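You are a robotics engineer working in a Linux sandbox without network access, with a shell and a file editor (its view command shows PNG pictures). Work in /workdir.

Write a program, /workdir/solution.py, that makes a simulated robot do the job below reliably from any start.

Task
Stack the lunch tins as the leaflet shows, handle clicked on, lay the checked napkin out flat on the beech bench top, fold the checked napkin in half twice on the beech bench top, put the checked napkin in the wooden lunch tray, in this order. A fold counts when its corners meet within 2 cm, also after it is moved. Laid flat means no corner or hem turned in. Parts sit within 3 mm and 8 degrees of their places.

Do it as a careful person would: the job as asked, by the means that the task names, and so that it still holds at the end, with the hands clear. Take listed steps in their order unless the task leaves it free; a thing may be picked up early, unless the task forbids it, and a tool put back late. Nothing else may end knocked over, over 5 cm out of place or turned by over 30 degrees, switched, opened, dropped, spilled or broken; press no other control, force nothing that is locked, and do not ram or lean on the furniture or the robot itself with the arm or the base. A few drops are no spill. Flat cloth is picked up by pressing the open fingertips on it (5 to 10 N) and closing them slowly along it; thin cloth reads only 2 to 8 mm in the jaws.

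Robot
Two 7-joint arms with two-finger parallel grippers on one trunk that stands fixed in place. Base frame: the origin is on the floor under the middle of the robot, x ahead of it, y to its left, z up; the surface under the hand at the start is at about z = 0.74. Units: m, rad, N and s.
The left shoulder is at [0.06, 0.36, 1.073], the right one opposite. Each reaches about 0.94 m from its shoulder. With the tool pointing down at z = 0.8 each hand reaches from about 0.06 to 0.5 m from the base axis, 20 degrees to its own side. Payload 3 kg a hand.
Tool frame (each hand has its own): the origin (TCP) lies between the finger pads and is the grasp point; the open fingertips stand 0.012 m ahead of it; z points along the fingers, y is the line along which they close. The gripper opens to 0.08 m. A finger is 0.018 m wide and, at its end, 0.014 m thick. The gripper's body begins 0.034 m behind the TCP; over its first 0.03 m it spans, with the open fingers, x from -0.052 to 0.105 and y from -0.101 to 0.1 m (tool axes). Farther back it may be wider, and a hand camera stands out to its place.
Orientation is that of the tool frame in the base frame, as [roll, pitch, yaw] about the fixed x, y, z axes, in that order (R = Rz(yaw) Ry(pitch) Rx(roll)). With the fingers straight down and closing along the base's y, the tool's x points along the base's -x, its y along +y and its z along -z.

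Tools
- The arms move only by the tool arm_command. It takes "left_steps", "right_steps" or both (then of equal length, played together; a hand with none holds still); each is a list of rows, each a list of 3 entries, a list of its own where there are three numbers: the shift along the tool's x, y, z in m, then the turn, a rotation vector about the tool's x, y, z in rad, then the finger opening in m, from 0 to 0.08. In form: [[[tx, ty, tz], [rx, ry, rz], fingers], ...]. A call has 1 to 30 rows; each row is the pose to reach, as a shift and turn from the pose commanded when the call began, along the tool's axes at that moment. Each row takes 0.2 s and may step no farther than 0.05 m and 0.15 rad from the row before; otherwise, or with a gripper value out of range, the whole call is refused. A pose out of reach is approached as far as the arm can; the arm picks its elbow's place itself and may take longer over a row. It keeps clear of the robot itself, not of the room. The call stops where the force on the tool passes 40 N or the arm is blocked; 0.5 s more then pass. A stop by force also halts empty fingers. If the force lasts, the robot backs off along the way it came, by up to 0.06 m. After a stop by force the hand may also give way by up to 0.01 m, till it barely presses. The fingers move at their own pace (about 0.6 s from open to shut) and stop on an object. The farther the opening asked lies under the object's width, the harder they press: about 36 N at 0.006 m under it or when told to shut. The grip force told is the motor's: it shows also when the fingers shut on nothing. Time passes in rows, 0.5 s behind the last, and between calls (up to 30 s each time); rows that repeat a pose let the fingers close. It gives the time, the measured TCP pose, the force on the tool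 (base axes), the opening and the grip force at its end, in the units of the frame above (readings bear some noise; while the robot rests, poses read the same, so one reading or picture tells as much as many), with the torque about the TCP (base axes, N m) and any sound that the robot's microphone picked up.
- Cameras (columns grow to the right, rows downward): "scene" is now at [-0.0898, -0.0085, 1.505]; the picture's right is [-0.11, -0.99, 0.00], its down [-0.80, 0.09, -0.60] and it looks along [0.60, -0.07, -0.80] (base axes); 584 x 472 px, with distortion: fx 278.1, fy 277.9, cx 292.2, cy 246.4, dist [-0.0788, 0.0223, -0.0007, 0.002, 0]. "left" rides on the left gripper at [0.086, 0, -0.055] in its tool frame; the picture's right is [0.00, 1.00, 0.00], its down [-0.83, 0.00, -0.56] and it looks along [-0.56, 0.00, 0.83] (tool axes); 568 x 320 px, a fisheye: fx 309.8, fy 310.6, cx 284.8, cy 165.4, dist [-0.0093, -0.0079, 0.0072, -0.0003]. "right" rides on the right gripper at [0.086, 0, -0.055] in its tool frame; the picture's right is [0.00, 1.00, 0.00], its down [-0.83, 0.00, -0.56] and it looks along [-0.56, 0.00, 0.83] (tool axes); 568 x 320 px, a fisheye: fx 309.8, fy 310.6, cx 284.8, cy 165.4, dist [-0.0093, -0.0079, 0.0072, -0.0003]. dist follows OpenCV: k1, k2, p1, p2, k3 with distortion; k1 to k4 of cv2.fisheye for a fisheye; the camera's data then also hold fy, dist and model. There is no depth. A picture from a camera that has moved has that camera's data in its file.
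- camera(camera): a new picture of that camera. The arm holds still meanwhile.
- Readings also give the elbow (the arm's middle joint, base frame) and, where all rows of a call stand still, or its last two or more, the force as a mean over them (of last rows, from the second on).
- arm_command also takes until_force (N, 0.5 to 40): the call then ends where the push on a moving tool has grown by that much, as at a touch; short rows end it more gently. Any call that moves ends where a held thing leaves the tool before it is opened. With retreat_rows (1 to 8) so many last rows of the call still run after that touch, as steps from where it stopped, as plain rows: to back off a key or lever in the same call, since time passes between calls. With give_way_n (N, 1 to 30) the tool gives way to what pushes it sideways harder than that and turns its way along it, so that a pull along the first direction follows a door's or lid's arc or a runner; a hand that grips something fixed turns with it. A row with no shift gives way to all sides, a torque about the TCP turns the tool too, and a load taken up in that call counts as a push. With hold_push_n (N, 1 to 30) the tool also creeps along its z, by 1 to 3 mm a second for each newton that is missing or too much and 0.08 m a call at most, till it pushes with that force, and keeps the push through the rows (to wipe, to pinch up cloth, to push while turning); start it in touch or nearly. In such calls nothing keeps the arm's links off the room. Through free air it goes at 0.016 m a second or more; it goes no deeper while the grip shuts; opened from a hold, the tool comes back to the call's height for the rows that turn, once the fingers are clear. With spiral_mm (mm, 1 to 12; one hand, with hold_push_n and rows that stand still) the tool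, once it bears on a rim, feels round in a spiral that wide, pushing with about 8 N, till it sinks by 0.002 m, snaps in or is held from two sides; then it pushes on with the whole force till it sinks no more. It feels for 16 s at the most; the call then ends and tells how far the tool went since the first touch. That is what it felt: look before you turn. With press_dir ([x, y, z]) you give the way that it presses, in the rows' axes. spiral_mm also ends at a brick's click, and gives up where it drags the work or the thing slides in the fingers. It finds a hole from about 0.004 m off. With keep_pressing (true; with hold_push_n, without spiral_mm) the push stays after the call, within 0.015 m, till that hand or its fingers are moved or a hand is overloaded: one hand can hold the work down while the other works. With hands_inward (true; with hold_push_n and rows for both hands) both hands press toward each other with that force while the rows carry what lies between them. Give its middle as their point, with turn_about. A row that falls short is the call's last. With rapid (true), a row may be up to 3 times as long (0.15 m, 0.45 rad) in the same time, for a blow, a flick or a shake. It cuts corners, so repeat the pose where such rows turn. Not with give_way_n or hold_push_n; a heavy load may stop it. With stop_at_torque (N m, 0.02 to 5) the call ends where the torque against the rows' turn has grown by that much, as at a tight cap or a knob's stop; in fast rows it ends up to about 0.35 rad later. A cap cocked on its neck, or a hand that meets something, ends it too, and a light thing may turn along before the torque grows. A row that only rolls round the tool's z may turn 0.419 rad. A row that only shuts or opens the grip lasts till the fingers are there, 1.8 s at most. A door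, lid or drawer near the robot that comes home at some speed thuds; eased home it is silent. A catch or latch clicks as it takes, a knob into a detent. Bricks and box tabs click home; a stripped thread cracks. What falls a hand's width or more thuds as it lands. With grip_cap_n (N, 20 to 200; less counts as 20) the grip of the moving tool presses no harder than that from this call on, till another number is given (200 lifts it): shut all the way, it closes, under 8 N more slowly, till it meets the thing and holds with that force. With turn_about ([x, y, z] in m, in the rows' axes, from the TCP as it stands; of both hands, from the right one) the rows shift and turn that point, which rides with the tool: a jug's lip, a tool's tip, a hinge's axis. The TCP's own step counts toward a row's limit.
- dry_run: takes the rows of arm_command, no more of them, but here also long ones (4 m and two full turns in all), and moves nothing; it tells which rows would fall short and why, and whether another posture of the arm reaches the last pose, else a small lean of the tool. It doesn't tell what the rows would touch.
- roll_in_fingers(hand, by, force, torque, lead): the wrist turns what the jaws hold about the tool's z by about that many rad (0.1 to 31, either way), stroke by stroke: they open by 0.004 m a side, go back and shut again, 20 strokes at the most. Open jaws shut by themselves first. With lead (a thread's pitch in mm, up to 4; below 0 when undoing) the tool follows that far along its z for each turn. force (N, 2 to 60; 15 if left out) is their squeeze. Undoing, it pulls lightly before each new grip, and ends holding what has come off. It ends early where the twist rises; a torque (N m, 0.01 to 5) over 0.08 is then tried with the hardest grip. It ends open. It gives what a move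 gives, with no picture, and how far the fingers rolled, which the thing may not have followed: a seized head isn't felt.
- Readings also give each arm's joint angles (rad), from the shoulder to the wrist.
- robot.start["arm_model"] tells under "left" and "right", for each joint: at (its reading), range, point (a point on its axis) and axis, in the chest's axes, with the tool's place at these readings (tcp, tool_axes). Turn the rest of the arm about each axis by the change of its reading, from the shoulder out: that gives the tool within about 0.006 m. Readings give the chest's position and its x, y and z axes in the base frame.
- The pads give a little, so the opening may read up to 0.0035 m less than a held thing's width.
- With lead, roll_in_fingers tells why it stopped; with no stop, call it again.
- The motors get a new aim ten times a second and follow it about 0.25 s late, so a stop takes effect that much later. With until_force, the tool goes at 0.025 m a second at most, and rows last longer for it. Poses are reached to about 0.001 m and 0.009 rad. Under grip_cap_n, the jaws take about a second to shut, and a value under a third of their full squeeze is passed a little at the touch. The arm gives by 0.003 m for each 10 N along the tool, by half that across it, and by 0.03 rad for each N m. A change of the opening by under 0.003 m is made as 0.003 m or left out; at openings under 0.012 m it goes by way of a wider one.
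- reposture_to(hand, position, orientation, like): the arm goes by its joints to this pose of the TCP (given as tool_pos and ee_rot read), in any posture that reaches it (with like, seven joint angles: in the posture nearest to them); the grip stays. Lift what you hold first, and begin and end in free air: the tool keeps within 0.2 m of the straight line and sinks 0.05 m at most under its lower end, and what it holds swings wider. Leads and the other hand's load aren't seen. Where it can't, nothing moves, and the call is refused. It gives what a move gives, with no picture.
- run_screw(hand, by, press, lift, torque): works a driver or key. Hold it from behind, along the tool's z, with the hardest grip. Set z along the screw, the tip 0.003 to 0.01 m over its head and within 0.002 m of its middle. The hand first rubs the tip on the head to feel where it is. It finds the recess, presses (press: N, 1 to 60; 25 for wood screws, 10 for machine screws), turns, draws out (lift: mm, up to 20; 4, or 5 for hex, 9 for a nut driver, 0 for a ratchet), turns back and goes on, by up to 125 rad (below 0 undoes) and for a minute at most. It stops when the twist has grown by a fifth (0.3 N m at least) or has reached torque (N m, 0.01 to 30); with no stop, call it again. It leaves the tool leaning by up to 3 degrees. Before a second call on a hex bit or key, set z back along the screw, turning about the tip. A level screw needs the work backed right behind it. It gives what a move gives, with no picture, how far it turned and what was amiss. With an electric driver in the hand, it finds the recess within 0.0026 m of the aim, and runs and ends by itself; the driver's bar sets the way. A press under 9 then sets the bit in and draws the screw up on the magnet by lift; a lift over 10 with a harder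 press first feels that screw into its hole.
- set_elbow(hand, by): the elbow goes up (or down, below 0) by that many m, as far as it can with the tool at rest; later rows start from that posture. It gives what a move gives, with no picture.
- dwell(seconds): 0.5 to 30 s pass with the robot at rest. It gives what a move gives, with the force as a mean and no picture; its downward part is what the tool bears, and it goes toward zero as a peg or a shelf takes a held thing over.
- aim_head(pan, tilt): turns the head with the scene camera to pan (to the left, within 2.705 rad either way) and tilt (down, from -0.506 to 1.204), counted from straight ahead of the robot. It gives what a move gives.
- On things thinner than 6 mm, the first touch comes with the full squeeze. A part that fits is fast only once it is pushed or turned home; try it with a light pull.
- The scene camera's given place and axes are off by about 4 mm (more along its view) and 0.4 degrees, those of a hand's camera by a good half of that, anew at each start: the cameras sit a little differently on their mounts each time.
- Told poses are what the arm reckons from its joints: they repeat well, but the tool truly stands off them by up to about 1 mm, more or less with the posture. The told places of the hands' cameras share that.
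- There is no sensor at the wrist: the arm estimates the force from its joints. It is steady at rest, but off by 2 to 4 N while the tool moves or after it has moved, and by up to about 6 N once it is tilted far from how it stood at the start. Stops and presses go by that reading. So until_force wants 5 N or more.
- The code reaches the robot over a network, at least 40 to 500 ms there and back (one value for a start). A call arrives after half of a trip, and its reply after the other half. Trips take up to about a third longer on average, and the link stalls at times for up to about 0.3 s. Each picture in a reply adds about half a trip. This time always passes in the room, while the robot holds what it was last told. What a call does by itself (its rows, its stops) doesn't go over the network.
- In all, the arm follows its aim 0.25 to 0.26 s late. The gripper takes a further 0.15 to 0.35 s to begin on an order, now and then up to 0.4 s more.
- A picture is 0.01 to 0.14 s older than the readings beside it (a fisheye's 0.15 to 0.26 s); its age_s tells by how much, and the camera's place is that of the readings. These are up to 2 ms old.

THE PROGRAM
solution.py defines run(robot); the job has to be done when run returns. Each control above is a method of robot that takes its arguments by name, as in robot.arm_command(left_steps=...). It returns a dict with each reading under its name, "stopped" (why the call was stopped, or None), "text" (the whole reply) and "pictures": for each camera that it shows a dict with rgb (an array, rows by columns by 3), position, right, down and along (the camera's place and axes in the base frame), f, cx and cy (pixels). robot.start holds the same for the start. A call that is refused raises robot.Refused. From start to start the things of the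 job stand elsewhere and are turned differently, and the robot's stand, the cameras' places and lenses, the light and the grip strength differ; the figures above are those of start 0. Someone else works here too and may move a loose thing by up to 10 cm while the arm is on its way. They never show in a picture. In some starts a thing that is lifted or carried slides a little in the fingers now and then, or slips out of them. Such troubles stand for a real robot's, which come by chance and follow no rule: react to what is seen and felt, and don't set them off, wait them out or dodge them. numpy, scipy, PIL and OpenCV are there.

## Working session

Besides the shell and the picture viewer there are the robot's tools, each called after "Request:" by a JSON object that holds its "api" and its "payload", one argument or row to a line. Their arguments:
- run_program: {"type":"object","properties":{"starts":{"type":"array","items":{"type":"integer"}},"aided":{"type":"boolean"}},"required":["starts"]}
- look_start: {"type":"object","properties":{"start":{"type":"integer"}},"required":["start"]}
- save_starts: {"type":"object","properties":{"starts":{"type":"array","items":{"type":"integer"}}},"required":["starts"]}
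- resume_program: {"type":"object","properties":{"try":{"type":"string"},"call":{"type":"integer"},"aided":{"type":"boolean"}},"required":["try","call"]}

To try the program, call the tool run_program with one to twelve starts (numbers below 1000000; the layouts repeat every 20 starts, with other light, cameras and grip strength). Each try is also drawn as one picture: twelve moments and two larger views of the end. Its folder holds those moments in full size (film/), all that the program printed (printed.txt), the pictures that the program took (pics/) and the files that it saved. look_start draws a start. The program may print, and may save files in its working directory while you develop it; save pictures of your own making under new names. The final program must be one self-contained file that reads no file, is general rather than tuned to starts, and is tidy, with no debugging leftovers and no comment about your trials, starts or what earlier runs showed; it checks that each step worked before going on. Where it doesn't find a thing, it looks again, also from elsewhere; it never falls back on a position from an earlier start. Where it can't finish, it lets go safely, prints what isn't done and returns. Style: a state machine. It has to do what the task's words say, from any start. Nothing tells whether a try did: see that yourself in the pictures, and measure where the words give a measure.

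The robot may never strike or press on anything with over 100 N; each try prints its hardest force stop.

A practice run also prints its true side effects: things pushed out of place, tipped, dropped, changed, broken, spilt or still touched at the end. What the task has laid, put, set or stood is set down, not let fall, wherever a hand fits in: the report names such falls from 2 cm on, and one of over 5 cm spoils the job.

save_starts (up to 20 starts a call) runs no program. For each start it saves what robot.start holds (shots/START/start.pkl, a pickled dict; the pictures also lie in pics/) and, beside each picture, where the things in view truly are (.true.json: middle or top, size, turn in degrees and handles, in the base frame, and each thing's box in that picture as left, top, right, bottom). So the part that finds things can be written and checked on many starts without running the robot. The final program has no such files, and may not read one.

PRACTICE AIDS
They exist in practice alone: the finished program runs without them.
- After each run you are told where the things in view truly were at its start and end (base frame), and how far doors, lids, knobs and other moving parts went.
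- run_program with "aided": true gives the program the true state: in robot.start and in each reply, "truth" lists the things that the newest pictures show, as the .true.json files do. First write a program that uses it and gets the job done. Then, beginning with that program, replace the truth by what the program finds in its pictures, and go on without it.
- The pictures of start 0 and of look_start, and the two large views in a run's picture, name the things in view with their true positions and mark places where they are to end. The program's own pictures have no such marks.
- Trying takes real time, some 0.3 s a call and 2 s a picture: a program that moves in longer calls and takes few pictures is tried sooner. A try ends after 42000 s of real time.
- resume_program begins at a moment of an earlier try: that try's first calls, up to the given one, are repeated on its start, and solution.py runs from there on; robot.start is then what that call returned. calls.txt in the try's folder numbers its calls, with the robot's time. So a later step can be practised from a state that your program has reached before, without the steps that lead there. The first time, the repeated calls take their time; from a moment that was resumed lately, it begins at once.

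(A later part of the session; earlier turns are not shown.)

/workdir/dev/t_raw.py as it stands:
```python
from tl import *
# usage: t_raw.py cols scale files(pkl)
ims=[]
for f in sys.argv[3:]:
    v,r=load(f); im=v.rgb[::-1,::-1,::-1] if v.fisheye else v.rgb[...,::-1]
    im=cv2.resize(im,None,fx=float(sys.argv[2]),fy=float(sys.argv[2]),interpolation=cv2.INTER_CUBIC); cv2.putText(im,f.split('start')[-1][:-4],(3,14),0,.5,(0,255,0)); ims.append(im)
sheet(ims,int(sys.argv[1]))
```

Request:
{"api": "run_program", "payload": {
  "starts": [0,2,4,5,9,10,12,13,14,15,16,19],
  "aided": true
}}

```text
start 0: the program ran to its end; ended at 361 s after 196 calls; force stops 0; side effects: none; picture: runs/034_start0/film.png
truly, at the start (base frame, m): green lunch carrier middle [0.414, 0.235, 0.831], turned -83.0 degrees; yellow enamel tin middle [0.37, 0.395, 0.774], turned -83.0 degrees; red enamel tin middle [0.499, 0.41, 0.774], turned -83.0 degrees; white enamel lid middle [0.543, 0.25, 0.767], turned -83.0 degrees; wooden carrier handle middle [0.596, 0.414, 0.76], turned -83.0 degrees; checked napkin middle [0.49, -0.081, 0.77], its own corners [[0.524, -0.099, 0.741], [0.477, -0.206, 0.741], [0.551, -0.085, 0.786], [0.416, 0.056, 0.768]], 20% lying open; beech bench top top [0.63, -0.08, 0.74], turned -90.0 degrees; lunch tray top [0.397, -0.402, 0.745], turned -100.0 degrees; brown prep board middle [0.474, 0.325, 0.746], turned -83.0 degrees; lunch tins leaflet middle [0.859, 0.248, 0.873], turned -88.0 degrees; oblong dish middle [0.66, -0.51, 0.75], turned -90.0 degrees; olive soap middle [0.74, -0.51, 0.754], turned -90.0 degrees; wooden lunch tray middle [0.397, -0.402, 0.755], turned -100.0 degrees
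truly, at the end (base frame, m): green lunch carrier middle [0.414, 0.235, 0.831], turned -84.0 degrees; yellow enamel tin middle [0.414, 0.235, 0.809], turned -84.0 degrees; red enamel tin middle [0.414, 0.235, 0.849], turned -84.0 degrees; white enamel lid middle [0.414, 0.234, 0.881], turned -7.0 degrees; wooden carrier handle middle [0.414, 0.235, 0.905], turned -84.0 degrees; checked napkin middle [0.38, -0.417, 0.757], its own corners [[0.347, -0.286, 0.748], [0.323, -0.412, 0.746], [0.3, -0.355, 0.746], [0.317, -0.332, 0.752]], 28% lying open; beech bench top top [0.63, -0.08, 0.74], turned -90.0 degrees; lunch tray top [0.399, -0.403, 0.745], turned -100.0 degrees; wooden lunch tray middle [0.399, -0.403, 0.755], turned -100.0 degrees; brown prep board middle [0.474, 0.325, 0.746], turned -83.0 degrees
done

start 2: the program ran to its end; ended at 602 s after 263 calls; force stops 1, the hardest at 40 N; side effects: lunch handle is still touched; picture: runs/034_start2/film.png
truly, at the start (base frame, m): green lunch carrier middle [0.475, 0.181, 0.831], turned -91.0 degrees; yellow enamel tin middle [0.452, 0.345, 0.774], turned -91.0 degrees; red enamel tin middle [0.582, 0.343, 0.774], turned -91.0 degrees; white enamel lid middle [0.605, 0.179, 0.767], turned -91.0 degrees; wooden carrier handle middle [0.705, 0.379, 0.76], turned -100.0 degrees; checked napkin middle [0.599, -0.127, 0.767], its own corners [[0.626, -0.131, 0.741], [0.565, -0.235, 0.741], [0.661, -0.127, 0.769], [0.559, 0.03, 0.774]], 19% lying open; beech bench top top [0.73, -0.13, 0.74], turned -90.0 degrees; lunch tray top [0.516, -0.381, 0.745], turned -73.0 degrees; wooden lunch tray middle [0.516, -0.381, 0.755], turned -73.0 degrees; brown prep board middle [0.546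, 0.262, 0.746], turned -91.0 degrees; lunch tins leaflet middle [0.883, 0.221, 0.873], turned -104.0 degrees
truly, at the end (base frame, m): green lunch carrier middle [0.485, 0.183, 0.831], turned -93.0 degrees; yellow enamel tin middle [0.485, 0.184, 0.809], turned -93.0 degrees; red enamel tin middle [0.485, 0.183, 0.849], turned -93.0 degrees; white enamel lid middle [0.485, 0.182, 0.881], turned -14.0 degrees; wooden carrier handle middle [0.59, 0.361, 0.761], turned -83.0 degrees; checked napkin middle [0.599, -0.127, 0.767], its own corners [[0.626, -0.131, 0.741], [0.565, -0.235, 0.741], [0.661, -0.127, 0.769], [0.559, 0.03, 0.774]], 19% lying open; beech bench top top [0.73, -0.13, 0.74], turned -90.0 degrees; lunch tray top [0.516, -0.381, 0.745], turned -73.0 degrees; brown prep board middle [0.559, 0.262, 0.746], turned -92.0 degrees; lunch tins leaflet middle [0.883, 0.221, 0.873], turned -104.0 degrees; wooden lunch tray middle [0.516, -0.381, 0.755], turned -73.0 degrees; brass urn lid middle [0.53, 0.353, 0.357], turned -90.0 degrees
stack_tins: stopped in row 6 (left hand): the held thing left the tool; the comman
stack_tins: stopped in row 9 (left hand): the held thing left the tool; the comman
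stack_tins: stopped in row 8 (left hand): the held thing left the tool; the comman
time limit

start 4: the program ran to its end; ended at 602 s after 261 calls; force stops 2, the hardest at 66 N; side effects: none; picture: runs/034_start4/film.png
truly, at the start (base frame, m): green lunch carrier middle [0.425, 0.158, 0.831], turned -90.0 degrees; yellow enamel tin middle [0.4, 0.322, 0.774], turned -90.0 degrees; red enamel tin middle [0.53, 0.322, 0.774], turned -90.0 degrees; white enamel lid middle [0.555, 0.158, 0.767], turned -90.0 degrees; wooden carrier handle middle [0.675, 0.388, 0.749], turned 89.0 degrees; checked napkin middle [0.54, -0.131, 0.77], its own corners [[0.574, -0.149, 0.741], [0.527, -0.256, 0.741], [0.601, -0.135, 0.786], [0.466, 0.006, 0.768]], 20% lying open; beech bench top top [0.68, -0.13, 0.74], turned -90.0 degrees; lunch tray top [0.456, -0.398, 0.745], turned -103.0 degrees; wooden lunch tray middle [0.456, -0.398, 0.755], turned -103.0 degrees; lunch tins leaflet middle [0.899, 0.227, 0.873], turned -99.0 degrees; brown prep board middle [0.495, 0.24, 0.746], turned -90.0 degrees
truly, at the end (base frame, m): green lunch carrier middle [0.428, 0.158, 0.831], turned -91.0 degrees; yellow enamel tin middle [0.428, 0.157, 0.809], turned -91.0 degrees; red enamel tin middle [0.428, 0.157, 0.849], turned -91.0 degrees; white enamel lid middle [0.427, 0.156, 0.881], turned -22.0 degrees; wooden carrier handle middle [0.561, 0.333, 0.761], turned 90.0 degrees; checked napkin middle [0.54, -0.131, 0.77], its own corners [[0.574, -0.149, 0.741], [0.527, -0.256, 0.741], [0.601, -0.135, 0.786], [0.466, 0.006, 0.768]], 20% lying open; beech bench top top [0.68, -0.13, 0.74], turned -90.0 degrees; lunch tray top [0.456, -0.398, 0.745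], turned -103.0 degrees; brown prep board middle [0.498, 0.239, 0.746], turned -90.0 degrees; wooden lunch tray middle [0.456, -0.398, 0.755], turned -103.0 degrees
stack_tins: stopped in row 5 (left hand): the held thing left the tool; the comman
time limit

start 5: the program ran to its end; ended at 603 s after 282 calls; force stops 0; side effects: lunch napkin is still touched; picture: runs/034_start5/film.png
truly, at the start (base frame, m): green lunch carrier middle [0.426, 0.211, 0.831], turned -89.0 degrees; yellow enamel tin middle [0.399, 0.375, 0.774], turned -89.0 degrees; red enamel tin middle [0.529, 0.377, 0.774], turned -89.0 degrees; white enamel lid middle [0.556, 0.213, 0.767], turned -89.0 degrees; wooden carrier handle middle [0.647, 0.412, 0.76], turned -82.0 degrees; checked napkin middle [0.54, -0.081, 0.77], its own corners [[0.574, -0.099, 0.741], [0.527, -0.206, 0.741], [0.601, -0.085, 0.786], [0.466, 0.056, 0.768]], 20% lying open; beech bench top top [0.68, -0.08, 0.74], turned -90.0 degrees; lunch tray top [0.482, -0.365, 0.745], turned -80.0 degrees; wooden lunch tray middle [0.482, -0.365, 0.755], turned -80.0 degrees; brown prep board middle [0.495, 0.294, 0.746], turned -89.0 degrees
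truly, at the end (base frame, m): green lunch carrier middle [0.43, 0.216, 0.831], turned -87.0 degrees; yellow enamel tin middle [0.43, 0.215, 0.809], turned -88.0 degrees; red enamel tin middle [0.43, 0.216, 0.849], turned -88.0 degrees; white enamel lid middle [0.43, 0.215, 0.881], turned -18.0 degrees; wooden carrier handle middle [0.43, 0.216, 0.905], turned -87.0 degrees; checked napkin middle [0.651, -0.431, 0.787], its own corners [[0.663, -0.385, 0.741], [0.615, -0.392, 0.748], [0.593, -0.397, 0.749], [0.642, -0.347, 0.751]], 14% lying open; beech bench top top [0.68, -0.08, 0.74], turned -90.0 degrees; lunch tray top [0.465, -0.542, 0.745], turned -90.0 degrees; oblong dish middle [0.71, -0.51, 0.75], turned -90.0 degrees; olive soap middle [0.79, -0.51, 0.754], turned -90.0 degrees; wooden lunch tray middle [0.465, -0.542, 0.755], turned -90.0 degrees; brown prep board middle [0.495, 0.294, 0.746], turned -89.0 degrees
stack_tins: stopped in row 4 (left hand): the held thing left the tool; the comman
fold_twice: stopped in row 9 (left hand): the arm was blocked (forearm on somethin
fold_twice: stopped in row 9 (left hand): the arm was blocked (forearm on somethin
time limit

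start 9: the program ran to its end; ended at 601 s after 292 calls; force stops 1, the hardest at 40 N; side effects: lunch napkin is still touched; picture: runs/034_start9/film.png
truly, at the start (base frame, m): green lunch carrier middle [0.504, 0.162, 0.831], turned -74.0 degrees; yellow enamel tin middle [0.435, 0.313, 0.774], turned -74.0 degrees; red enamel tin middle [0.559, 0.349, 0.774], turned -74.0 degrees; white enamel lid middle [0.629, 0.199, 0.767], turned -74.0 degrees; wooden carrier handle middle [0.654, 0.37, 0.76], turned -74.0 degrees; checked napkin middle [0.59, -0.131, 0.77], its own corners [[0.624, -0.149, 0.741], [0.577, -0.256, 0.741], [0.651, -0.135, 0.786], [0.516, 0.006, 0.768]], 20% lying open; beech bench top top [0.73, -0.13, 0.74], turned -90.0 degrees; lunch tray top [0.511, -0.401, 0.745], turned -96.0 degrees; brown prep board middle [0.549, 0.261, 0.746], turned -74.0 degrees; wooden lunch tray middle [0.511, -0.401, 0.755], turned -96.0 degrees; lunch tins leaflet middle [0.944, 0.223, 0.873], turned -77.0 degrees; oblong dish middle [0.76, -0.56, 0.75], turned -90.0 degrees; olive soap middle [0.84, -0.56, 0.754], turned -90.0 degrees
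truly, at the end (base frame, m): green lunch carrier middle [0.506, 0.16, 0.831], turned -74.0 degrees; yellow enamel tin middle [0.506, 0.161, 0.809], turned -75.0 degrees; red enamel tin middle [0.505, 0.16, 0.849], turned -74.0 degrees; white enamel lid middle [0.506, 0.16, 0.881], turned -23.0 degrees; wooden carrier handle middle [0.506, 0.16, 0.905], turned -74.0 degrees; checked napkin middle [0.627, -0.206, 0.749], its own corners [[0.444, -0.179, 0.746], [0.729, -0.017, 0.785], [0.503, -0.189, 0.741], [0.65, -0.423, 0.789]], 54% lying open; beech bench top top [0.73, -0.13, 0.74], turned -90.0 degrees; lunch tray top [0.513, -0.579, 0.745], turned -90.0 degrees; oblong dish middle [0.76, -0.56, 0.75], turned -90.0 degrees; wooden lunch tray middle [0.513, -0.579, 0.755], turned -90.0 degrees; olive soap middle [0.84, -0.56, 0.754], turned -90.0 degrees; lunch tins leaflet middle [0.944, 0.223, 0.873], turned -77.0 degrees; brown prep board middle [0.549, 0.261, 0.746], turned -74.0 degrees
flatten: stopped in row 3 (left hand): the force on the tool passed its limit a
time limit

start 10: the program ran to its end; ended at 603 s after 307 calls; force stops 0; side effects: none; picture: runs/034_start10/film.png
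truly, at the start (base frame, m): green lunch carrier middle [0.339, 0.278, 0.831], turned -87.0 degrees; yellow enamel tin middle [0.305, 0.441, 0.774], turned -87.0 degrees; red enamel tin middle [0.435, 0.448, 0.774], turned -87.0 degrees; white enamel lid middle [0.468, 0.285, 0.767], turned -87.0 degrees; wooden carrier handle middle [0.554, 0.426, 0.76], turned -92.0 degrees; checked napkin middle [0.44, -0.031, 0.77], its own corners [[0.474, -0.049, 0.741], [0.427, -0.156, 0.741], [0.501, -0.035, 0.786], [0.366, 0.106, 0.768]], 20% lying open; beech bench top top [0.58, -0.03, 0.74], turned -90.0 degrees; lunch tray top [0.359, -0.342, 0.745], turned -98.0 degrees; brown prep board middle [0.404, 0.364, 0.746], turned -87.0 degrees; lunch tins leaflet middle [0.776, 0.318, 0.873], turned -79.0 degrees; wooden lunch tray middle [0.359, -0.342, 0.755], turned -98.0 degrees; oblong dish middle [0.61, -0.46, 0.75], turned -90.0 degrees; olive soap middle [0.69, -0.46, 0.754], turned -90.0 degrees
truly, at the end (base frame, m): green lunch carrier middle [0.341, 0.279, 0.831], turned -87.0 degrees; yellow enamel tin middle [0.341, 0.279, 0.809], turned -87.0 degrees; red enamel tin middle [0.341, 0.278, 0.849], turned -87.0 degrees; white enamel lid middle [0.341, 0.278, 0.881], turned -14.0 degrees; wooden carrier handle middle [0.341, 0.279, 0.905], turned -87.0 degrees; checked napkin middle [0.575, -0.116, 0.744], its own corners [[0.479, 0.036, 0.742], [0.453, -0.296, 0.741], [0.771, -0.26, 0.741], [0.699, 0.072, 0.741]], 80% lying open; beech bench top top [0.58, -0.03, 0.74], turned -90.0 degrees; lunch tray top [0.394, -0.5, 0.745], turned -90.0 degrees; olive soap middle [0.69, -0.46, 0.754], turned -90.0 degrees; oblong dish middle [0.61, -0.46, 0.75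], turned -90.0 degrees; brown prep board middle [0.404, 0.364, 0.746], turned -87.0 degrees; lunch tins leaflet middle [0.776, 0.318, 0.873], turned -79.0 degrees
fold_twice: stopped in row 8 (left hand): the arm was blocked (forearm on somethin
time limit

start 12: the program ran to its end; ended at 601 s after 293 calls; force stops 0; side effects: lunch napkin is still touched; picture: runs/034_start12/film.png
truly, at the start (base frame, m): green lunch carrier middle [0.491, 0.247, 0.831], turned -89.0 degrees; yellow enamel tin middle [0.462, 0.41, 0.774], turned -89.0 degrees; red enamel tin middle [0.592, 0.413, 0.774], turned -89.0 degrees; white enamel lid middle [0.621, 0.25, 0.767], turned -89.0 degrees; wooden carrier handle middle [0.689, 0.409, 0.76], turned -89.0 degrees; checked napkin middle [0.591, -0.078, 0.768], its own corners [[0.624, -0.098, 0.74], [0.57, -0.19, 0.741], [0.64, -0.076, 0.782], [0.575, 0.037, 0.774]], 16% lying open; beech bench top top [0.73, -0.08, 0.74], turned -90.0 degrees; lunch tray top [0.531, -0.352, 0.745], turned -64.0 degrees; brown prep board middle [0.559, 0.33, 0.746], turned -89.0 degrees; lunch tins leaflet middle [0.866, 0.293, 0.873], turned -85.0 degrees; wooden lunch tray middle [0.531, -0.352, 0.755], turned -64.0 degrees
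truly, at the end (base frame, m): green lunch carrier middle [0.497, 0.249, 0.831], turned -87.0 degrees; yellow enamel tin middle [0.497, 0.248, 0.809], turned -87.0 degrees; red enamel tin middle [0.497, 0.248, 0.849], turned -87.0 degrees; white enamel lid middle [0.497, 0.248, 0.881], turned -13.0 degrees; wooden carrier handle middle [0.497, 0.249, 0.905], turned -87.0 degrees; checked napkin middle [0.547, -0.325, 0.768], its own corners [[0.551, -0.202, 0.743], [0.434, -0.18, 0.741], [0.56, -0.252, 0.751], [0.649, -0.47, 0.866]], 35% lying open; beech bench top top [0.73, -0.08, 0.74], turned -90.0 degrees; lunch tray top [0.517, -0.525, 0.745], turned -90.0 degrees; oblong dish middle [0.76, -0.51, 0.75], turned -90.0 degrees; wooden lunch tray middle [0.517, -0.525, 0.755], turned -90.0 degrees; olive soap middle [0.84, -0.51, 0.754], turned -90.0 degrees; wooden urn handle middle [0.5, -0.157, 0.357], turned -90.0 degrees; wooden urn handle middle [0.5, -0.082, 0.357], turned -90.0 degrees
stack_tins: stopped in row 6 (left hand): the held thing left the tool; the comman
stack_tins: stopped in row 5 (left hand): the held thing left the tool; the comman
fold_twice: stopped in row 9 (left hand): the arm was blocked (hand on something o
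time limit

start 13: the program ran to its end; ended at 601 s after 300 calls; force stops 3, the hardest at 61 N; side effects: none; picture: runs/034_start13/film.png
truly, at the start (base frame, m): green lunch carrier middle [0.367, 0.26, 0.831], turned -93.0 degrees; yellow enamel tin middle [0.352, 0.425, 0.774], turned -93.0 degrees; red enamel tin middle [0.481, 0.418, 0.774], turned -93.0 degrees; white enamel lid middle [0.497, 0.253, 0.767], turned -93.0 degrees; wooden carrier handle middle [0.578, 0.406, 0.76], turned -93.0 degrees; checked napkin middle [0.49, -0.081, 0.77], its own corners [[0.524, -0.099, 0.741], [0.477, -0.206, 0.741], [0.551, -0.085, 0.786], [0.416, 0.056, 0.768]], 20% lying open; beech bench top top [0.63, -0.08, 0.74], turned -90.0 degrees; lunch tray top [0.4, -0.443, 0.745], turned -86.0 degrees; brown prep board middle [0.442, 0.338, 0.746], turned -93.0 degrees; lunch tins leaflet middle [0.807, 0.283, 0.873], turned -93.0 degrees; wooden lunch tray middle [0.4, -0.443, 0.755], turned -86.0 degrees
truly, at the end (base frame, m): green lunch carrier middle [0.369, 0.261, 0.831], turned -94.0 degrees; yellow enamel tin middle [0.369, 0.261, 0.809], turned -94.0 degrees; red enamel tin middle [0.37, 0.261, 0.849], turned -94.0 degrees; white enamel lid middle [0.369, 0.26, 0.881], turned -29.0 degrees; wooden carrier handle middle [0.369, 0.261, 0.905], turned -94.0 degrees; checked napkin middle [0.505, -0.186, 0.751], its own corners [[0.54, -0.219, 0.741], [0.584, -0.23, 0.762], [0.412, -0.093, 0.747], [0.478, -0.279, 0.744]], 34% lying open; beech bench top top [0.63, -0.08, 0.74], turned -90.0 degrees; lunch tray top [0.421, -0.548, 0.745], turned -90.0 degrees; oblong dish middle [0.66, -0.51, 0.75], turned -90.0 degrees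; olive soap middle [0.74, -0.51, 0.754], turned -90.0 degrees; wooden lunch tray middle [0.421, -0.548, 0.755], turned -90.0 degrees; brown prep board middle [0.442, 0.338, 0.746], turned -93.0 degrees; lunch tins leaflet middle [0.807, 0.283, 0.873], turned -93.0 degrees
flatten: stopped in row 4 (right hand): the force on the tool passed its limit 
time limit

start 14: the program ran to its end; ended at 482 s after 203 calls; force stops 0; side effects: none; picture: runs/034_start14/film.png
truly, at the start (base frame, m): green lunch carrier middle [0.425, 0.258, 0.831], turned -90.0 degrees; yellow enamel tin middle [0.4, 0.422, 0.774], turned -90.0 degrees; red enamel tin middle [0.53, 0.422, 0.774], turned -90.0 degrees; white enamel lid middle [0.555, 0.258, 0.767], turned -90.0 degrees; wooden carrier handle middle [0.654, 0.326, 0.76], turned 104.0 degrees; checked napkin middle [0.54, -0.031, 0.77], its own corners [[0.574, -0.049, 0.741], [0.527, -0.156, 0.741], [0.601, -0.035, 0.786], [0.466, 0.106, 0.768]], 20% lying open; beech bench top top [0.68, -0.03, 0.74], turned -90.0 degrees; lunch tray top [0.459, -0.387, 0.745], turned -98.0 degrees; brown prep board middle [0.495, 0.34, 0.746], turned -90.0 degrees; wooden lunch tray middle [0.459, -0.387, 0.755], turned -98.0 degrees; lunch tins leaflet middle [0.899, 0.214, 0.873], turned -87.0 degrees; oblong dish middle [0.71, -0.46, 0.75], turned -90.0 degrees; olive soap middle [0.79, -0.46, 0.754], turned -90.0 degrees
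truly, at the end (base frame, m): green lunch carrier middle [0.426, 0.256, 0.831], turned -92.0 degrees; yellow enamel tin middle [0.426, 0.256, 0.809], turned -91.0 degrees; red enamel tin middle [0.426, 0.256, 0.849], turned -92.0 degrees; white enamel lid middle [0.426, 0.256, 0.881], turned -23.0 degrees; wooden carrier handle middle [0.426, 0.256, 0.905], turned 88.0 degrees; checked napkin middle [0.438, -0.405, 0.754], its own corners [[0.403, -0.276, 0.746], [0.39, -0.351, 0.745], [0.359, -0.364, 0.766], [0.372, -0.325, 0.746]], 28% lying open; beech bench top top [0.68, -0.03, 0.74], turned -90.0 degrees; lunch tray top [0.461, -0.39, 0.745], turned -98.0 degrees; wooden lunch tray middle [0.461, -0.39, 0.755], turned -98.0 degrees; brown prep board middle [0.495, 0.34, 0.746], turned -90.0 degrees
done

start 15: the program ran to its end; ended at 603 s after 310 calls; force stops 3, the hardest at 81 N; side effects: lunch napkin is still touched; picture: runs/034_start15/film.png
truly, at the start (base frame, m): green lunch carrier middle [0.38, 0.333, 0.831], turned -92.0 degrees; yellow enamel tin middle [0.361, 0.498, 0.774], turned -92.0 degrees; red enamel tin middle [0.491, 0.493, 0.774], turned -92.0 degrees; white enamel lid middle [0.51, 0.328, 0.767], turned -92.0 degrees; wooden carrier handle middle [0.588, 0.482, 0.76], turned -92.0 degrees; checked napkin middle [0.49, 0.019, 0.77], its own corners [[0.524, 0.001, 0.741], [0.477, -0.106, 0.741], [0.551, 0.015, 0.786], [0.416, 0.156, 0.768]], 20% lying open; beech bench top top [0.63, 0.02, 0.74], turned -90.0 degrees; lunch tray top [0.432, -0.259, 0.745], turned -76.0 degrees; brown prep board middle [0.453, 0.412, 0.746], turned -92.0 degrees; lunch tins leaflet middle [0.822, 0.377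, 0.873], turned -81.0 degrees; olive soap middle [0.74, -0.41, 0.754], turned -90.0 degrees; wooden lunch tray middle [0.432, -0.259, 0.755], turned -76.0 degrees; oblong dish middle [0.66, -0.41, 0.75], turned -90.0 degrees
truly, at the end (base frame, m): green lunch carrier middle [0.381, 0.333, 0.831], turned -93.0 degrees; yellow enamel tin middle [0.381, 0.333, 0.809], turned -93.0 degrees; red enamel tin middle [0.381, 0.333, 0.849], turned -93.0 degrees; white enamel lid middle [0.38, 0.332, 0.881], turned -26.0 degrees; checked napkin middle [0.533, -0.077, 0.746], its own corners [[0.398, 0.111, 0.774], [0.707, 0.069, 0.741], [0.68, -0.269, 0.752], [0.4, -0.173, 0.753]], 81% lying open; beech bench top top [0.63, 0.02, 0.74], turned -90.0 degrees; lunch tray top [0.415, -0.42, 0.745], turned -90.0 degrees; wooden lunch tray middle [0.415, -0.42, 0.755], turned -90.0 degrees; brown prep board middle [0.453, 0.412, 0.746], turned -92.0 degrees; oblong dish middle [0.66, -0.41, 0.75], turned -90.0 degrees; olive soap middle [0.74, -0.41, 0.754], turned -90.0 degrees
fold_twice: the fold is not neat
flatten: stopped in row 3 (left hand): the force on the tool passed its limit a
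flatten: no second corner was caught
time limit

start 16: the program ran to its end; ended at 601 s after 302 calls; force stops 0; side effects: lunch napkin is still touched; picture: runs/034_start16/film.png
truly, at the start (base frame, m): green lunch carrier middle [0.47, 0.163, 0.831], turned -89.0 degrees; yellow enamel tin middle [0.442, 0.326, 0.774], turned -89.0 degrees; red enamel tin middle [0.572, 0.328, 0.774], turned -89.0 degrees; white enamel lid middle [0.6, 0.165, 0.767], turned -89.0 degrees; wooden carrier handle middle [0.669, 0.323, 0.76], turned -89.0 degrees; checked napkin middle [0.603, -0.111, 0.766], its own corners [[0.625, -0.138, 0.741], [0.563, -0.227, 0.743], [0.643, -0.166, 0.746], [0.608, 0.007, 0.741]], 18% lying open; beech bench top top [0.73, -0.13, 0.74], turned -90.0 degrees; lunch tray top [0.524, -0.388, 0.745], turned -66.0 degrees; wooden lunch tray middle [0.524, -0.388, 0.755], turned -66.0 degrees; brown prep board middle [0.538, 0.246, 0.746], turned -89.0 degrees; oblong dish middle [0.76, -0.56, 0.75], turned -90.0 degrees; lunch tins leaflet middle [0.966, 0.115, 0.873], turned -81.0 degrees; olive soap middle [0.84, -0.56, 0.754], turned -90.0 degrees
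truly, at the end (base frame, m): green lunch carrier middle [0.472, 0.16, 0.831], turned -91.0 degrees; yellow enamel tin middle [0.472, 0.16, 0.809], turned -90.0 degrees; red enamel tin middle [0.473, 0.16, 0.849], turned -90.0 degrees; white enamel lid middle [0.472, 0.159, 0.881], turned -20.0 degrees; wooden carrier handle middle [0.472, 0.16, 0.905], turned -91.0 degrees; checked napkin middle [0.606, -0.202, 0.742], its own corners [[0.459, -0.398, 0.742], [0.789, -0.344, 0.741], [0.758, -0.038, 0.742], [0.432, -0.094, 0.753]], 92% lying open; beech bench top top [0.73, -0.13, 0.74], turned -90.0 degrees; lunch tray top [0.512, -0.583, 0.745], turned -90.0 degrees; lunch tins leaflet middle [0.966, 0.115, 0.873], turned -81.0 degrees; brown prep board middle [0.538, 0.246, 0.746], turned -89.0 degrees; brass tap key middle [0.5, -0.043, 0.367], turned -90.0 degrees; wooden urn handle middle [0.5, -0.132, 0.357], turned -90.0 degrees; wooden urn handle middle [0.5, -0.207, 0.357], turned -90.0 degrees; brass samovar foot middle [0.61, 0.097, 0.366], turned -90.0 degrees
fold_twice: the left hand fell short
time limit

start 19: the program ran to its end; ended at 600 s after 291 calls; force stops 0; side effects: none; picture: runs/034_start19/film.png
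truly, at the start (base frame, m): green lunch carrier middle [0.45, 0.27, 0.831], turned -77.0 degrees; yellow enamel tin middle [0.39, 0.425, 0.774], turned -77.0 degrees; red enamel tin middle [0.517, 0.453, 0.774], turned -77.0 degrees; white enamel lid middle [0.577, 0.299, 0.767], turned -77.0 degrees; wooden carrier handle middle [0.613, 0.468, 0.76], turned -77.0 degrees; checked napkin middle [0.54, -0.031, 0.77], its own corners [[0.574, -0.049, 0.741], [0.527, -0.156, 0.741], [0.601, -0.035, 0.786], [0.466, 0.106, 0.768]], 20% lying open; beech bench top top [0.68, -0.03, 0.74], turned -90.0 degrees; lunch tray top [0.467, -0.34, 0.745], turned -109.0 degrees; brown prep board middle [0.501, 0.366, 0.746], turned -77.0 degrees; wooden lunch tray middle [0.467, -0.34, 0.755], turned -109.0 degrees; lunch tins leaflet middle [0.952, 0.266, 0.873], turned -87.0 degrees
truly, at the end (base frame, m): green lunch carrier middle [0.45, 0.267, 0.831], turned -75.0 degrees; yellow enamel tin middle [0.45, 0.266, 0.809], turned -75.0 degrees; red enamel tin middle [0.45, 0.266, 0.849], turned -75.0 degrees; white enamel lid middle [0.449, 0.265, 0.881], turned -28.0 degrees; wooden carrier handle middle [0.45, 0.267, 0.905], turned -75.0 degrees; checked napkin middle [0.494, -0.101, 0.748], its own corners [[0.408, -0.066, 0.741], [0.495, -0.24, 0.741], [0.368, 0.023, 0.749], [0.675, 0.026, 0.748]], 45% lying open; beech bench top top [0.68, -0.03, 0.74], turned -90.0 degrees; lunch tray top [0.464, -0.483, 0.745], turned -90.0 degrees; brown prep board middle [0.501, 0.366, 0.746], turned -77.0 degrees
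fold_twice: stopped in row 9 (left hand): the arm was blocked (hand on something o
time limit
```

```bash
cd /workdir; for s in 0 5 9 10 12 13 14 15 16 19; do echo "== $s"; sed -n '/## park_tray/,$p' runs/034_start$s/log.txt | grep -E "^##|TROUBLE|flat\?|span|folded|hung" | sed -e 's/^ *//' -e 's/\[[0-9]* t=[0-9.]*\] //' -e 's/ open.*\]\]//' -e 's/## park_tray [0-9.]*//' -e 's/ 0.0 0.352//' -e 's/, /,/g'| cut -c1-64 | tr '\n' '|' | cut -c1-1100; echo; done
```

```text
== 0
|## flatten 150.6|flat? 0.1967 0|span 0.4042 0.9291 0.7854|flat? 0.9888 0.8818 0.0107 4|## fold_once 221.7|hung P9,24|folded P5,9|folded [-6,0,5,4] 1.0189|## fold_twice 251.4|hung S85|folded S99|folded [9,12,17,9] 1.1569|## fetch_tray 280.9|## fill_tray 296.4|folded S99|folded [11,12,17,8] 1.1574|hung P33,68|folded P31,53|folded [36,10,16,9] 1.1625|## return_tray 340.5|## check 356.4|folded P29,55|folded [37,1,7,6] 1.1607|

== 5
|## flatten 176.5|flat? 0.1984 0|span 0.39 0.2556 0.0|flat? 0.9977 0.7853 0.0069 4|## fold_once 254.1|hung P8,12|folded P4,18|folded [-5,2,3,1] 1.0158|## fold_twice 284.8|hung P13,53|TROUBLE stopped in row 9 (left hand): the arm was blocked (forea||## flatten 322.8|flat? 0.1985 0|span 0.3094 0.987 -0.7854|span 0.3221 0.5563 -0.7854|span 0.4103 0.9848 0.7854|flat? 1.0004 0.7537 0.0117 4|## fold_once 483.6|hung P25,25|folded P7,25|folded [-4,2,8,3] 1.0273|## fold_twice 512.7|hung P37,54|TROUBLE stopped in row 9 (left hand): the arm was blocked (forea||## flatten 548.7|flat? 0.181 0|

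== 9
|## flatten 135.6|flat? 0.2071 0|span 0.3646 0.5641 0.7854|span 0.3413 0.5365 -0.7854|span 0.3684 0.9207 0.7854|TROUBLE stopped in row 3 (left hand): the force on the tool pass||## flatten 296.2|flat? 0.2541 0|span 0.2597 0.2833 0.0|span 0.3982 0.9199 -0.7854|flat? 0.9767 0.2689 0.0165 2|flat? 0.9946 0.7778 0.0165 4|flat? 0.9718 0.3095 0.0161 2|flat? 0.9898 0.7013 0.0172 4|flat? 0.9637 0.0457 0.0137 2|span 0.4077 0.6507 -0.7854|

== 10
|## flatten 164.8|flat? 0.1923 0|span 0.3623 0.0 0.0|span 0.3205 0.8162 0.7854|span 0.3898 0.5994 -0.7854|flat? 0.9797 0.4462 0.0078 4|flat? 1.0062 0.7778 0.0074 4|## fold_once 342.7|hung P7,13|folded P8,9|folded [-2,2,10,2] 1.03|## fold_twice 369.1|hung P30,74|TROUBLE stopped in row 8 (left hand): the arm was blocked (forea||## flatten 406.5|flat? 0.2232 0|span 0.2045 0.8907 0.7854|span 0.3821 0.9009 -0.7854|flat? 0.8031 2|flat? 0.8176 3|flat? 0.8122 1|

== 12
|## flatten 189.1|flat? 0.158 0|span 0.3774 0.854 -0.7854|span 0.3153 0.4998 0.0|span 0.4025 0.197 0.0|flat? 0.6827 1|flat? 0.9741 0.6663 0.012 4|## fold_once 382.4|hung P7,11|folded P5,10|folded [-3,-2,0,0] 0.9948|## fold_twice 410.5|hung P33,67|TROUBLE stopped in row 9 (left hand): the arm was blocked (hand ||## flatten 448.3|flat? 0.1891 0|span 0.3725 0.9007 0.7854|

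== 13
|## flatten 151.6|flat? 0.1938 0|span 0.3785 0.8138 0.7854|span 0.2419 -0.1267 0.0|TROUBLE stopped in row 4 (right hand): the force on the tool pas||## flatten 312.0|flat? 0.2341 0|span 0.2767 -0.8223 0.0|span 0.3718 0.9563 0.7854|span 0.3801 0.9666 -0.7854|flat? 0.6722 0|span 0.3553 0.4036 0.0|span 0.3694 0.9397 0.7854|

== 14
|## flatten 179.8|flat? 0.1953 0|span 0.3944 0.4357 0.0|flat? 0.9841 0.8376 0.0141 4|flat? 0.9847 0.74 0.0127 4|## fold_once 310.9|hung P8,9|folded P5,9|folded [-5,0,-3,-2] 0.9883|## fold_twice 345.0|hung P48,56|folded S105|folded [19,9,10,15] 1.1409|## fetch_tray 383.9|## fill_tray 402.6|folded S105|folded [19,8,14,17] 1.1464|hung S111|folded S101|folded [39,-4,3,-4] 1.101|## return_tray 453.9|## check 474.3|folded S100|folded [37,-8,7,0] 1.1081|

== 15
|## flatten 130.2|flat? 0.2005 0|span 0.4179 0.8311 -0.7854|flat? 1.0013 0.8391 0.0243 2|flat? 0.9935 0.8973 0.0092 4|## fold_once 227.4|hung P7,11|folded P1,6|folded [5,2,-3,3] 1.0248|## fold_twice 253.0|hung P20,95|folded P3,83|folded [33,36,73,22] 1.3205|TROUBLE the fold is not neat []||## flatten 292.6|flat? 0.325 0|span 0.4223 0.6308 -0.7854|TROUBLE stopped in row 3 (left hand): the force on the tool pass||## flatten 385.1|flat? 0.2115 0|span 0.422 0.3235 0.0|TROUBLE no second corner was caught []||## flatten 451.1|flat? 0.3261 0|span 0.3711 0.2665 0.0|span 0.3323 0.3786 0.0|span 0.3514 0.5365 -0.7854|

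== 16
|## flatten 149.4|flat? 0.1823 0|span 0.4211 0.9117 -0.7854|flat? 0.9618 0.038 0.0157 4|flat? 0.9444 0.0341 0.006 4|flat? 0.9012 0.0907 0.0137 4|flat? 0.9557 0.0934 0.0071 4|flat? 0.9165 0.1334 0.0115 2|span 0.4073 0.9105 -0.7854|flat? 1.0194 0.9585 0.0125 4|## fold_once 421.5|hung P5,6|folded P3,3|folded [-1,3,7,3] 1.0336|## fold_twice 448.7|TROUBLE the left hand fell short ['left hand out of reach,approa||## flatten 469.4|flat? 0.5139 2|span 0.3216 0.6956 -0.7854|span 0.4225 0.9012 0.7854|flat? 0.9927 0.699 0.0133 4|

== 19
|## flatten 162.0|flat? 0.2009 0|span 0.4102 0.8353 -0.7854|flat? 0.4642 1|span 0.4166 0.9635 0.7854|flat? 0.9813 0.8128 0.0128 4|## fold_once 301.7|hung P10,31|folded P3,12|folded [-4,0,1,3] 1.013|## fold_twice 330.3|hung P26,60|TROUBLE stopped in row 9 (left hand): the arm was blocked (hand ||## flatten 365.3|flat? 0.1637 0|span 0.3198 0.74 0.7854|span 0.3158 0.0 0.0|span 0.3301 0.3879 0.0|span 0.3738 0.8814 0.7854|flat? 0.4438 0|
```

```bash
cd /workdir; for s in 0 5 10 12 14 15 16 19; do echo "== $s"; awk '/## fold_twice/{c++} c==1' runs/034_start$s/log.txt | sed -e '/## park/,$d' -e '/## fetch/,$d' -e 's/^ *//' -e 's/, /,/g' | grep -v -E "^##|^folded"| cut -c1-200; done
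```

```text
== 0
[140 t=255.6] take_ridge open 0.51 top 0.753 [[766,-150,2],[762,-159,3],[457,21,0],[457,24,5]] P5,9
border left 0.2873 2.1543 [14]
border right 1.2285 -0.8885 [8]
[145 t=264] press [('l',2.2,14.7,9),('r',3.2,15.2,6)]
plan [0.545,-0.068] 125.7028 -1 0.0209
[148 t=269.2] hung open 0.09 top 0.936 [[351,-99,20],[422,-135,0],[367,-140,0],[340,-120,20]] S85
[154 t=280.9] folded open 0.28 top 0.773 [[431,-21,0],[470,-113,0],[415,-105,1],[420,-57,0]] S99
== 5
[142 t=290.4] take_ridge open 0.51 top 0.759 [[758,-187,18],[744,-198,12],[472,15,0],[475,16,3]] P4,18
border left 0.5948 -0.2748 [17]
border right -0.1896 2.6833 [5]
[147 t=300] press [('l',2.1,14.0,12),('r',1.9,15.9,9)]
plan [0.545,-0.063] 130.0 -1 0.0209
[150 t=304.8] hung open 0.11 top 0.935 [[352,-112,18],[511,-281,12],[366,-172,0],[361,-122,18]] P13,53
[151 t=307.8] stopped in row 9 (left hand): the arm was blocked (forearm on something outside); the comm
TROUBLE stopped in row 9 (left hand): the arm was blocked (forearm on something outside); the commanded pose []
== 10
[193 t=374.3] take_ridge open 0.52 top 0.753 [[764,-128,8],[462,55,0],[453,54,0],[757,-132,6]] P8,9
border left 1.6621 2.4338 [13]
border right -0.1516 -0.5232 [14]
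[198 t=382] press [('l',2.2,13.9,11),('r',2.9,15.7,10)]
plan [0.495,0.035] 125.7028 -1 0.0209
[201 t=389.5] hung open 0.11 top 0.936 [[298,-7,17],[275,-26,23],[347,-67,0],[420,-57,8]] P30,74
[202 t=392.0] stopped in row 8 (left hand): the arm was blocked (forearm on something outside); the comm
TROUBLE stopped in row 8 (left hand): the arm was blocked (forearm on something outside); the commanded pose []
== 12
[205 t=415.5] take_ridge open 0.51 top 0.754 [[459,27,4],[456,25,0],[768,-151,0],[758,-150,1]] P5,10
border left 0.8768 1.1302 [16]
border right 0.9285 3.5256 [13]
[210 t=424] press [('l',2.1,13.7,11),('r',2.7,15.9,12)]
plan [0.577,-0.043] 130.0 -1 0.0213
[213 t=429.8] hung open 0.11 top 0.935 [[364,-112,18],[426,-151,0],[484,-109,0],[393,-100,29]] P33,67
[214 t=432.8] stopped in row 9 (left hand): the arm was blocked (hand on something outside); the command
TROUBLE stopped in row 9 (left hand): the arm was blocked (hand on something outside); the commanded pose is []
== 14
[147 t=350.4] take_ridge open 0.51 top 0.751 [[762,-122,10],[759,-127,9],[457,53,0],[461,52,8]] P5,9
border left -0.1835 1.4956 [12]
border right 0.3952 -0.3495 [12]
[152 t=361] press [('l',2.2,14.4,10),('r',2.5,15.7,10)]
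plan [0.545,-0.04] 130.0 -1 0.0368
[155 t=367.1] hung open 0.10 top 0.935 [[364,-81,20],[459,-125,10],[391,-128,3],[332,-117,24]] P48,56
[161 t=383.9] folded open 0.29 top 0.766 [[436,3,0],[510,-71,-1],[429,-102,0],[428,-36,2]] S105
== 15
[145 t=257.0] take_ridge open 0.51 top 0.754 [[663,-217,0],[662,-218,0],[362,-42,1],[361,-36,2]] P1,6
border left 1.4093 2.1997 [25]
border right 2.8264 5.2914 [8]
[150 t=264] press [('l',2.0,15.5,10),('r',2.0,14.1,10)]
plan [0.545,0.032] 130.0 -1 0.0216
[153 t=268.4] hung open 0.13 top 0.935 [[445,1,3],[432,-142,23],[424,-160,19],[365,-77,5]] P20,95
[159 t=280.4] folded open 0.33 top 0.778 [[459,-2,0],[511,-82,7],[514,-84,7],[376,-12,2]] P3,83
TROUBLE the fold is not neat []
== 16
[232 t=453.4] take_ridge open 0.51 top 0.751 [[502,-17,0],[762,-252,6],[764,-250,7],[502,-20,1]] P3,3
border left 1.0554 1.0866 [14]
border right 1.1178 -0.6273 [17]
TROUBLE the left hand fell short ['left hand out of reach,approached as far as the arm can: row 1 (row 1: the arm would meet the other arm; short by 0.019 m and 0.0 rad)']
== 19
[166 t=334.9] take_ridge open 0.51 top 0.753 [[763,-108,12],[763,-111,12],[463,64,0],[461,69,11]] P3,12
border left 0.3137 2.9363 [13]
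border right 1.6803 3.47 [19]
[171 t=344] press [('l',2.2,14.1,10),('r',2.9,15.7,9)]
plan [0.545,-0.024] 130.0 -1 0.0378
[174 t=348.5] hung open 0.11 top 0.937 [[358,-74,21],[469,-120,12],[397,-124,0],[346,-98,19]] P26,60
[175 t=351.2] stopped in row 9 (left hand): the arm was blocked (hand on something outside); the command
TROUBLE stopped in row 9 (left hand): the arm was blocked (hand on something outside); the commanded pose is []
```

```bash
cd /workdir/dev; python3 t_raw.py 3 0.85 ../runs/034_start{0/148,5/150,10/201,12/213,14/155,19/174}_hung.pkl; grep -h "blocked" ../runs/034_start{5,10,12,19}/printed.txt | cut -c1-400 | head -8; grep -n -E "^(200|201|202|203) " ../runs/034_start10/calls.txt | cut -c1-300; ls ../runs/034_start10 | head -80 | tr '\n' ' '
```

```text
fold_twice: stopped in row 9 (left hand): the arm was blocked (forearm on somethin
fold_twice: stopped in row 9 (left hand): the arm was blocked (forearm on somethin
fold_twice: stopped in row 8 (left hand): the arm was blocked (forearm on somethin
fold_twice: stopped in row 9 (left hand): the arm was blocked (hand on something o
fold_twice: stopped in row 9 (left hand): the arm was blocked (hand on something o
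200:200 389.5 s arm_command
201:201 389.6 s camera
202:202 392.0 s arm_command
203:203 395.9 s arm_command
003_run.pkl 005_search.pkl 007_survey.pkl 009_locate.pkl 015_put_on.pkl 021_survey.pkl 023_locate.pkl 029_put_on.pkl 035_survey.pkl 037_locate.pkl 043_put_on.pkl 050_survey.pkl 052_locate.pkl 058_put_on.pkl 064_survey.pkl 066_locate.pkl 072_put_on.pkl 079_survey.pkl 082_locate.pkl 084_locate.pkl 092_flatten.pkl 094_close_look.pkl 103_take_far_end.pkl 109_take_diagonal.pkl 111_close_look.pkl 120_take_far_end.pkl 126_take_diagonal.pkl 128_close_look.pkl 137_take_far_end.pkl 148_take_apex.pkl 159_flatten.pkl 161_close_look.pkl 162_close_look.pkl 176_flatten.pkl 178_take_ridge.pkl 179_take_ridge.pkl 186_hung.pkl 191_folded.pkl 193_take_ridge.pkl 194_take_ridge.pkl 201_hung.pkl 208_locate.pkl 210_flatten.pkl 212_close_look.pkl 222_take_far_end.pkl 228_take_diagonal.pkl 230_close_look.pkl 239_take_far_end.pkl 250_take_apex.pkl 261_take_apex.pkl 272_flatten.pkl 274_close_look.pkl 275_close_look.pkl 289_flatten.pkl 291_close_look.pkl 292_close_look.pkl 306_flatten.pkl calls.txt film film.png log.txt pics printed.txt solution.py 
```

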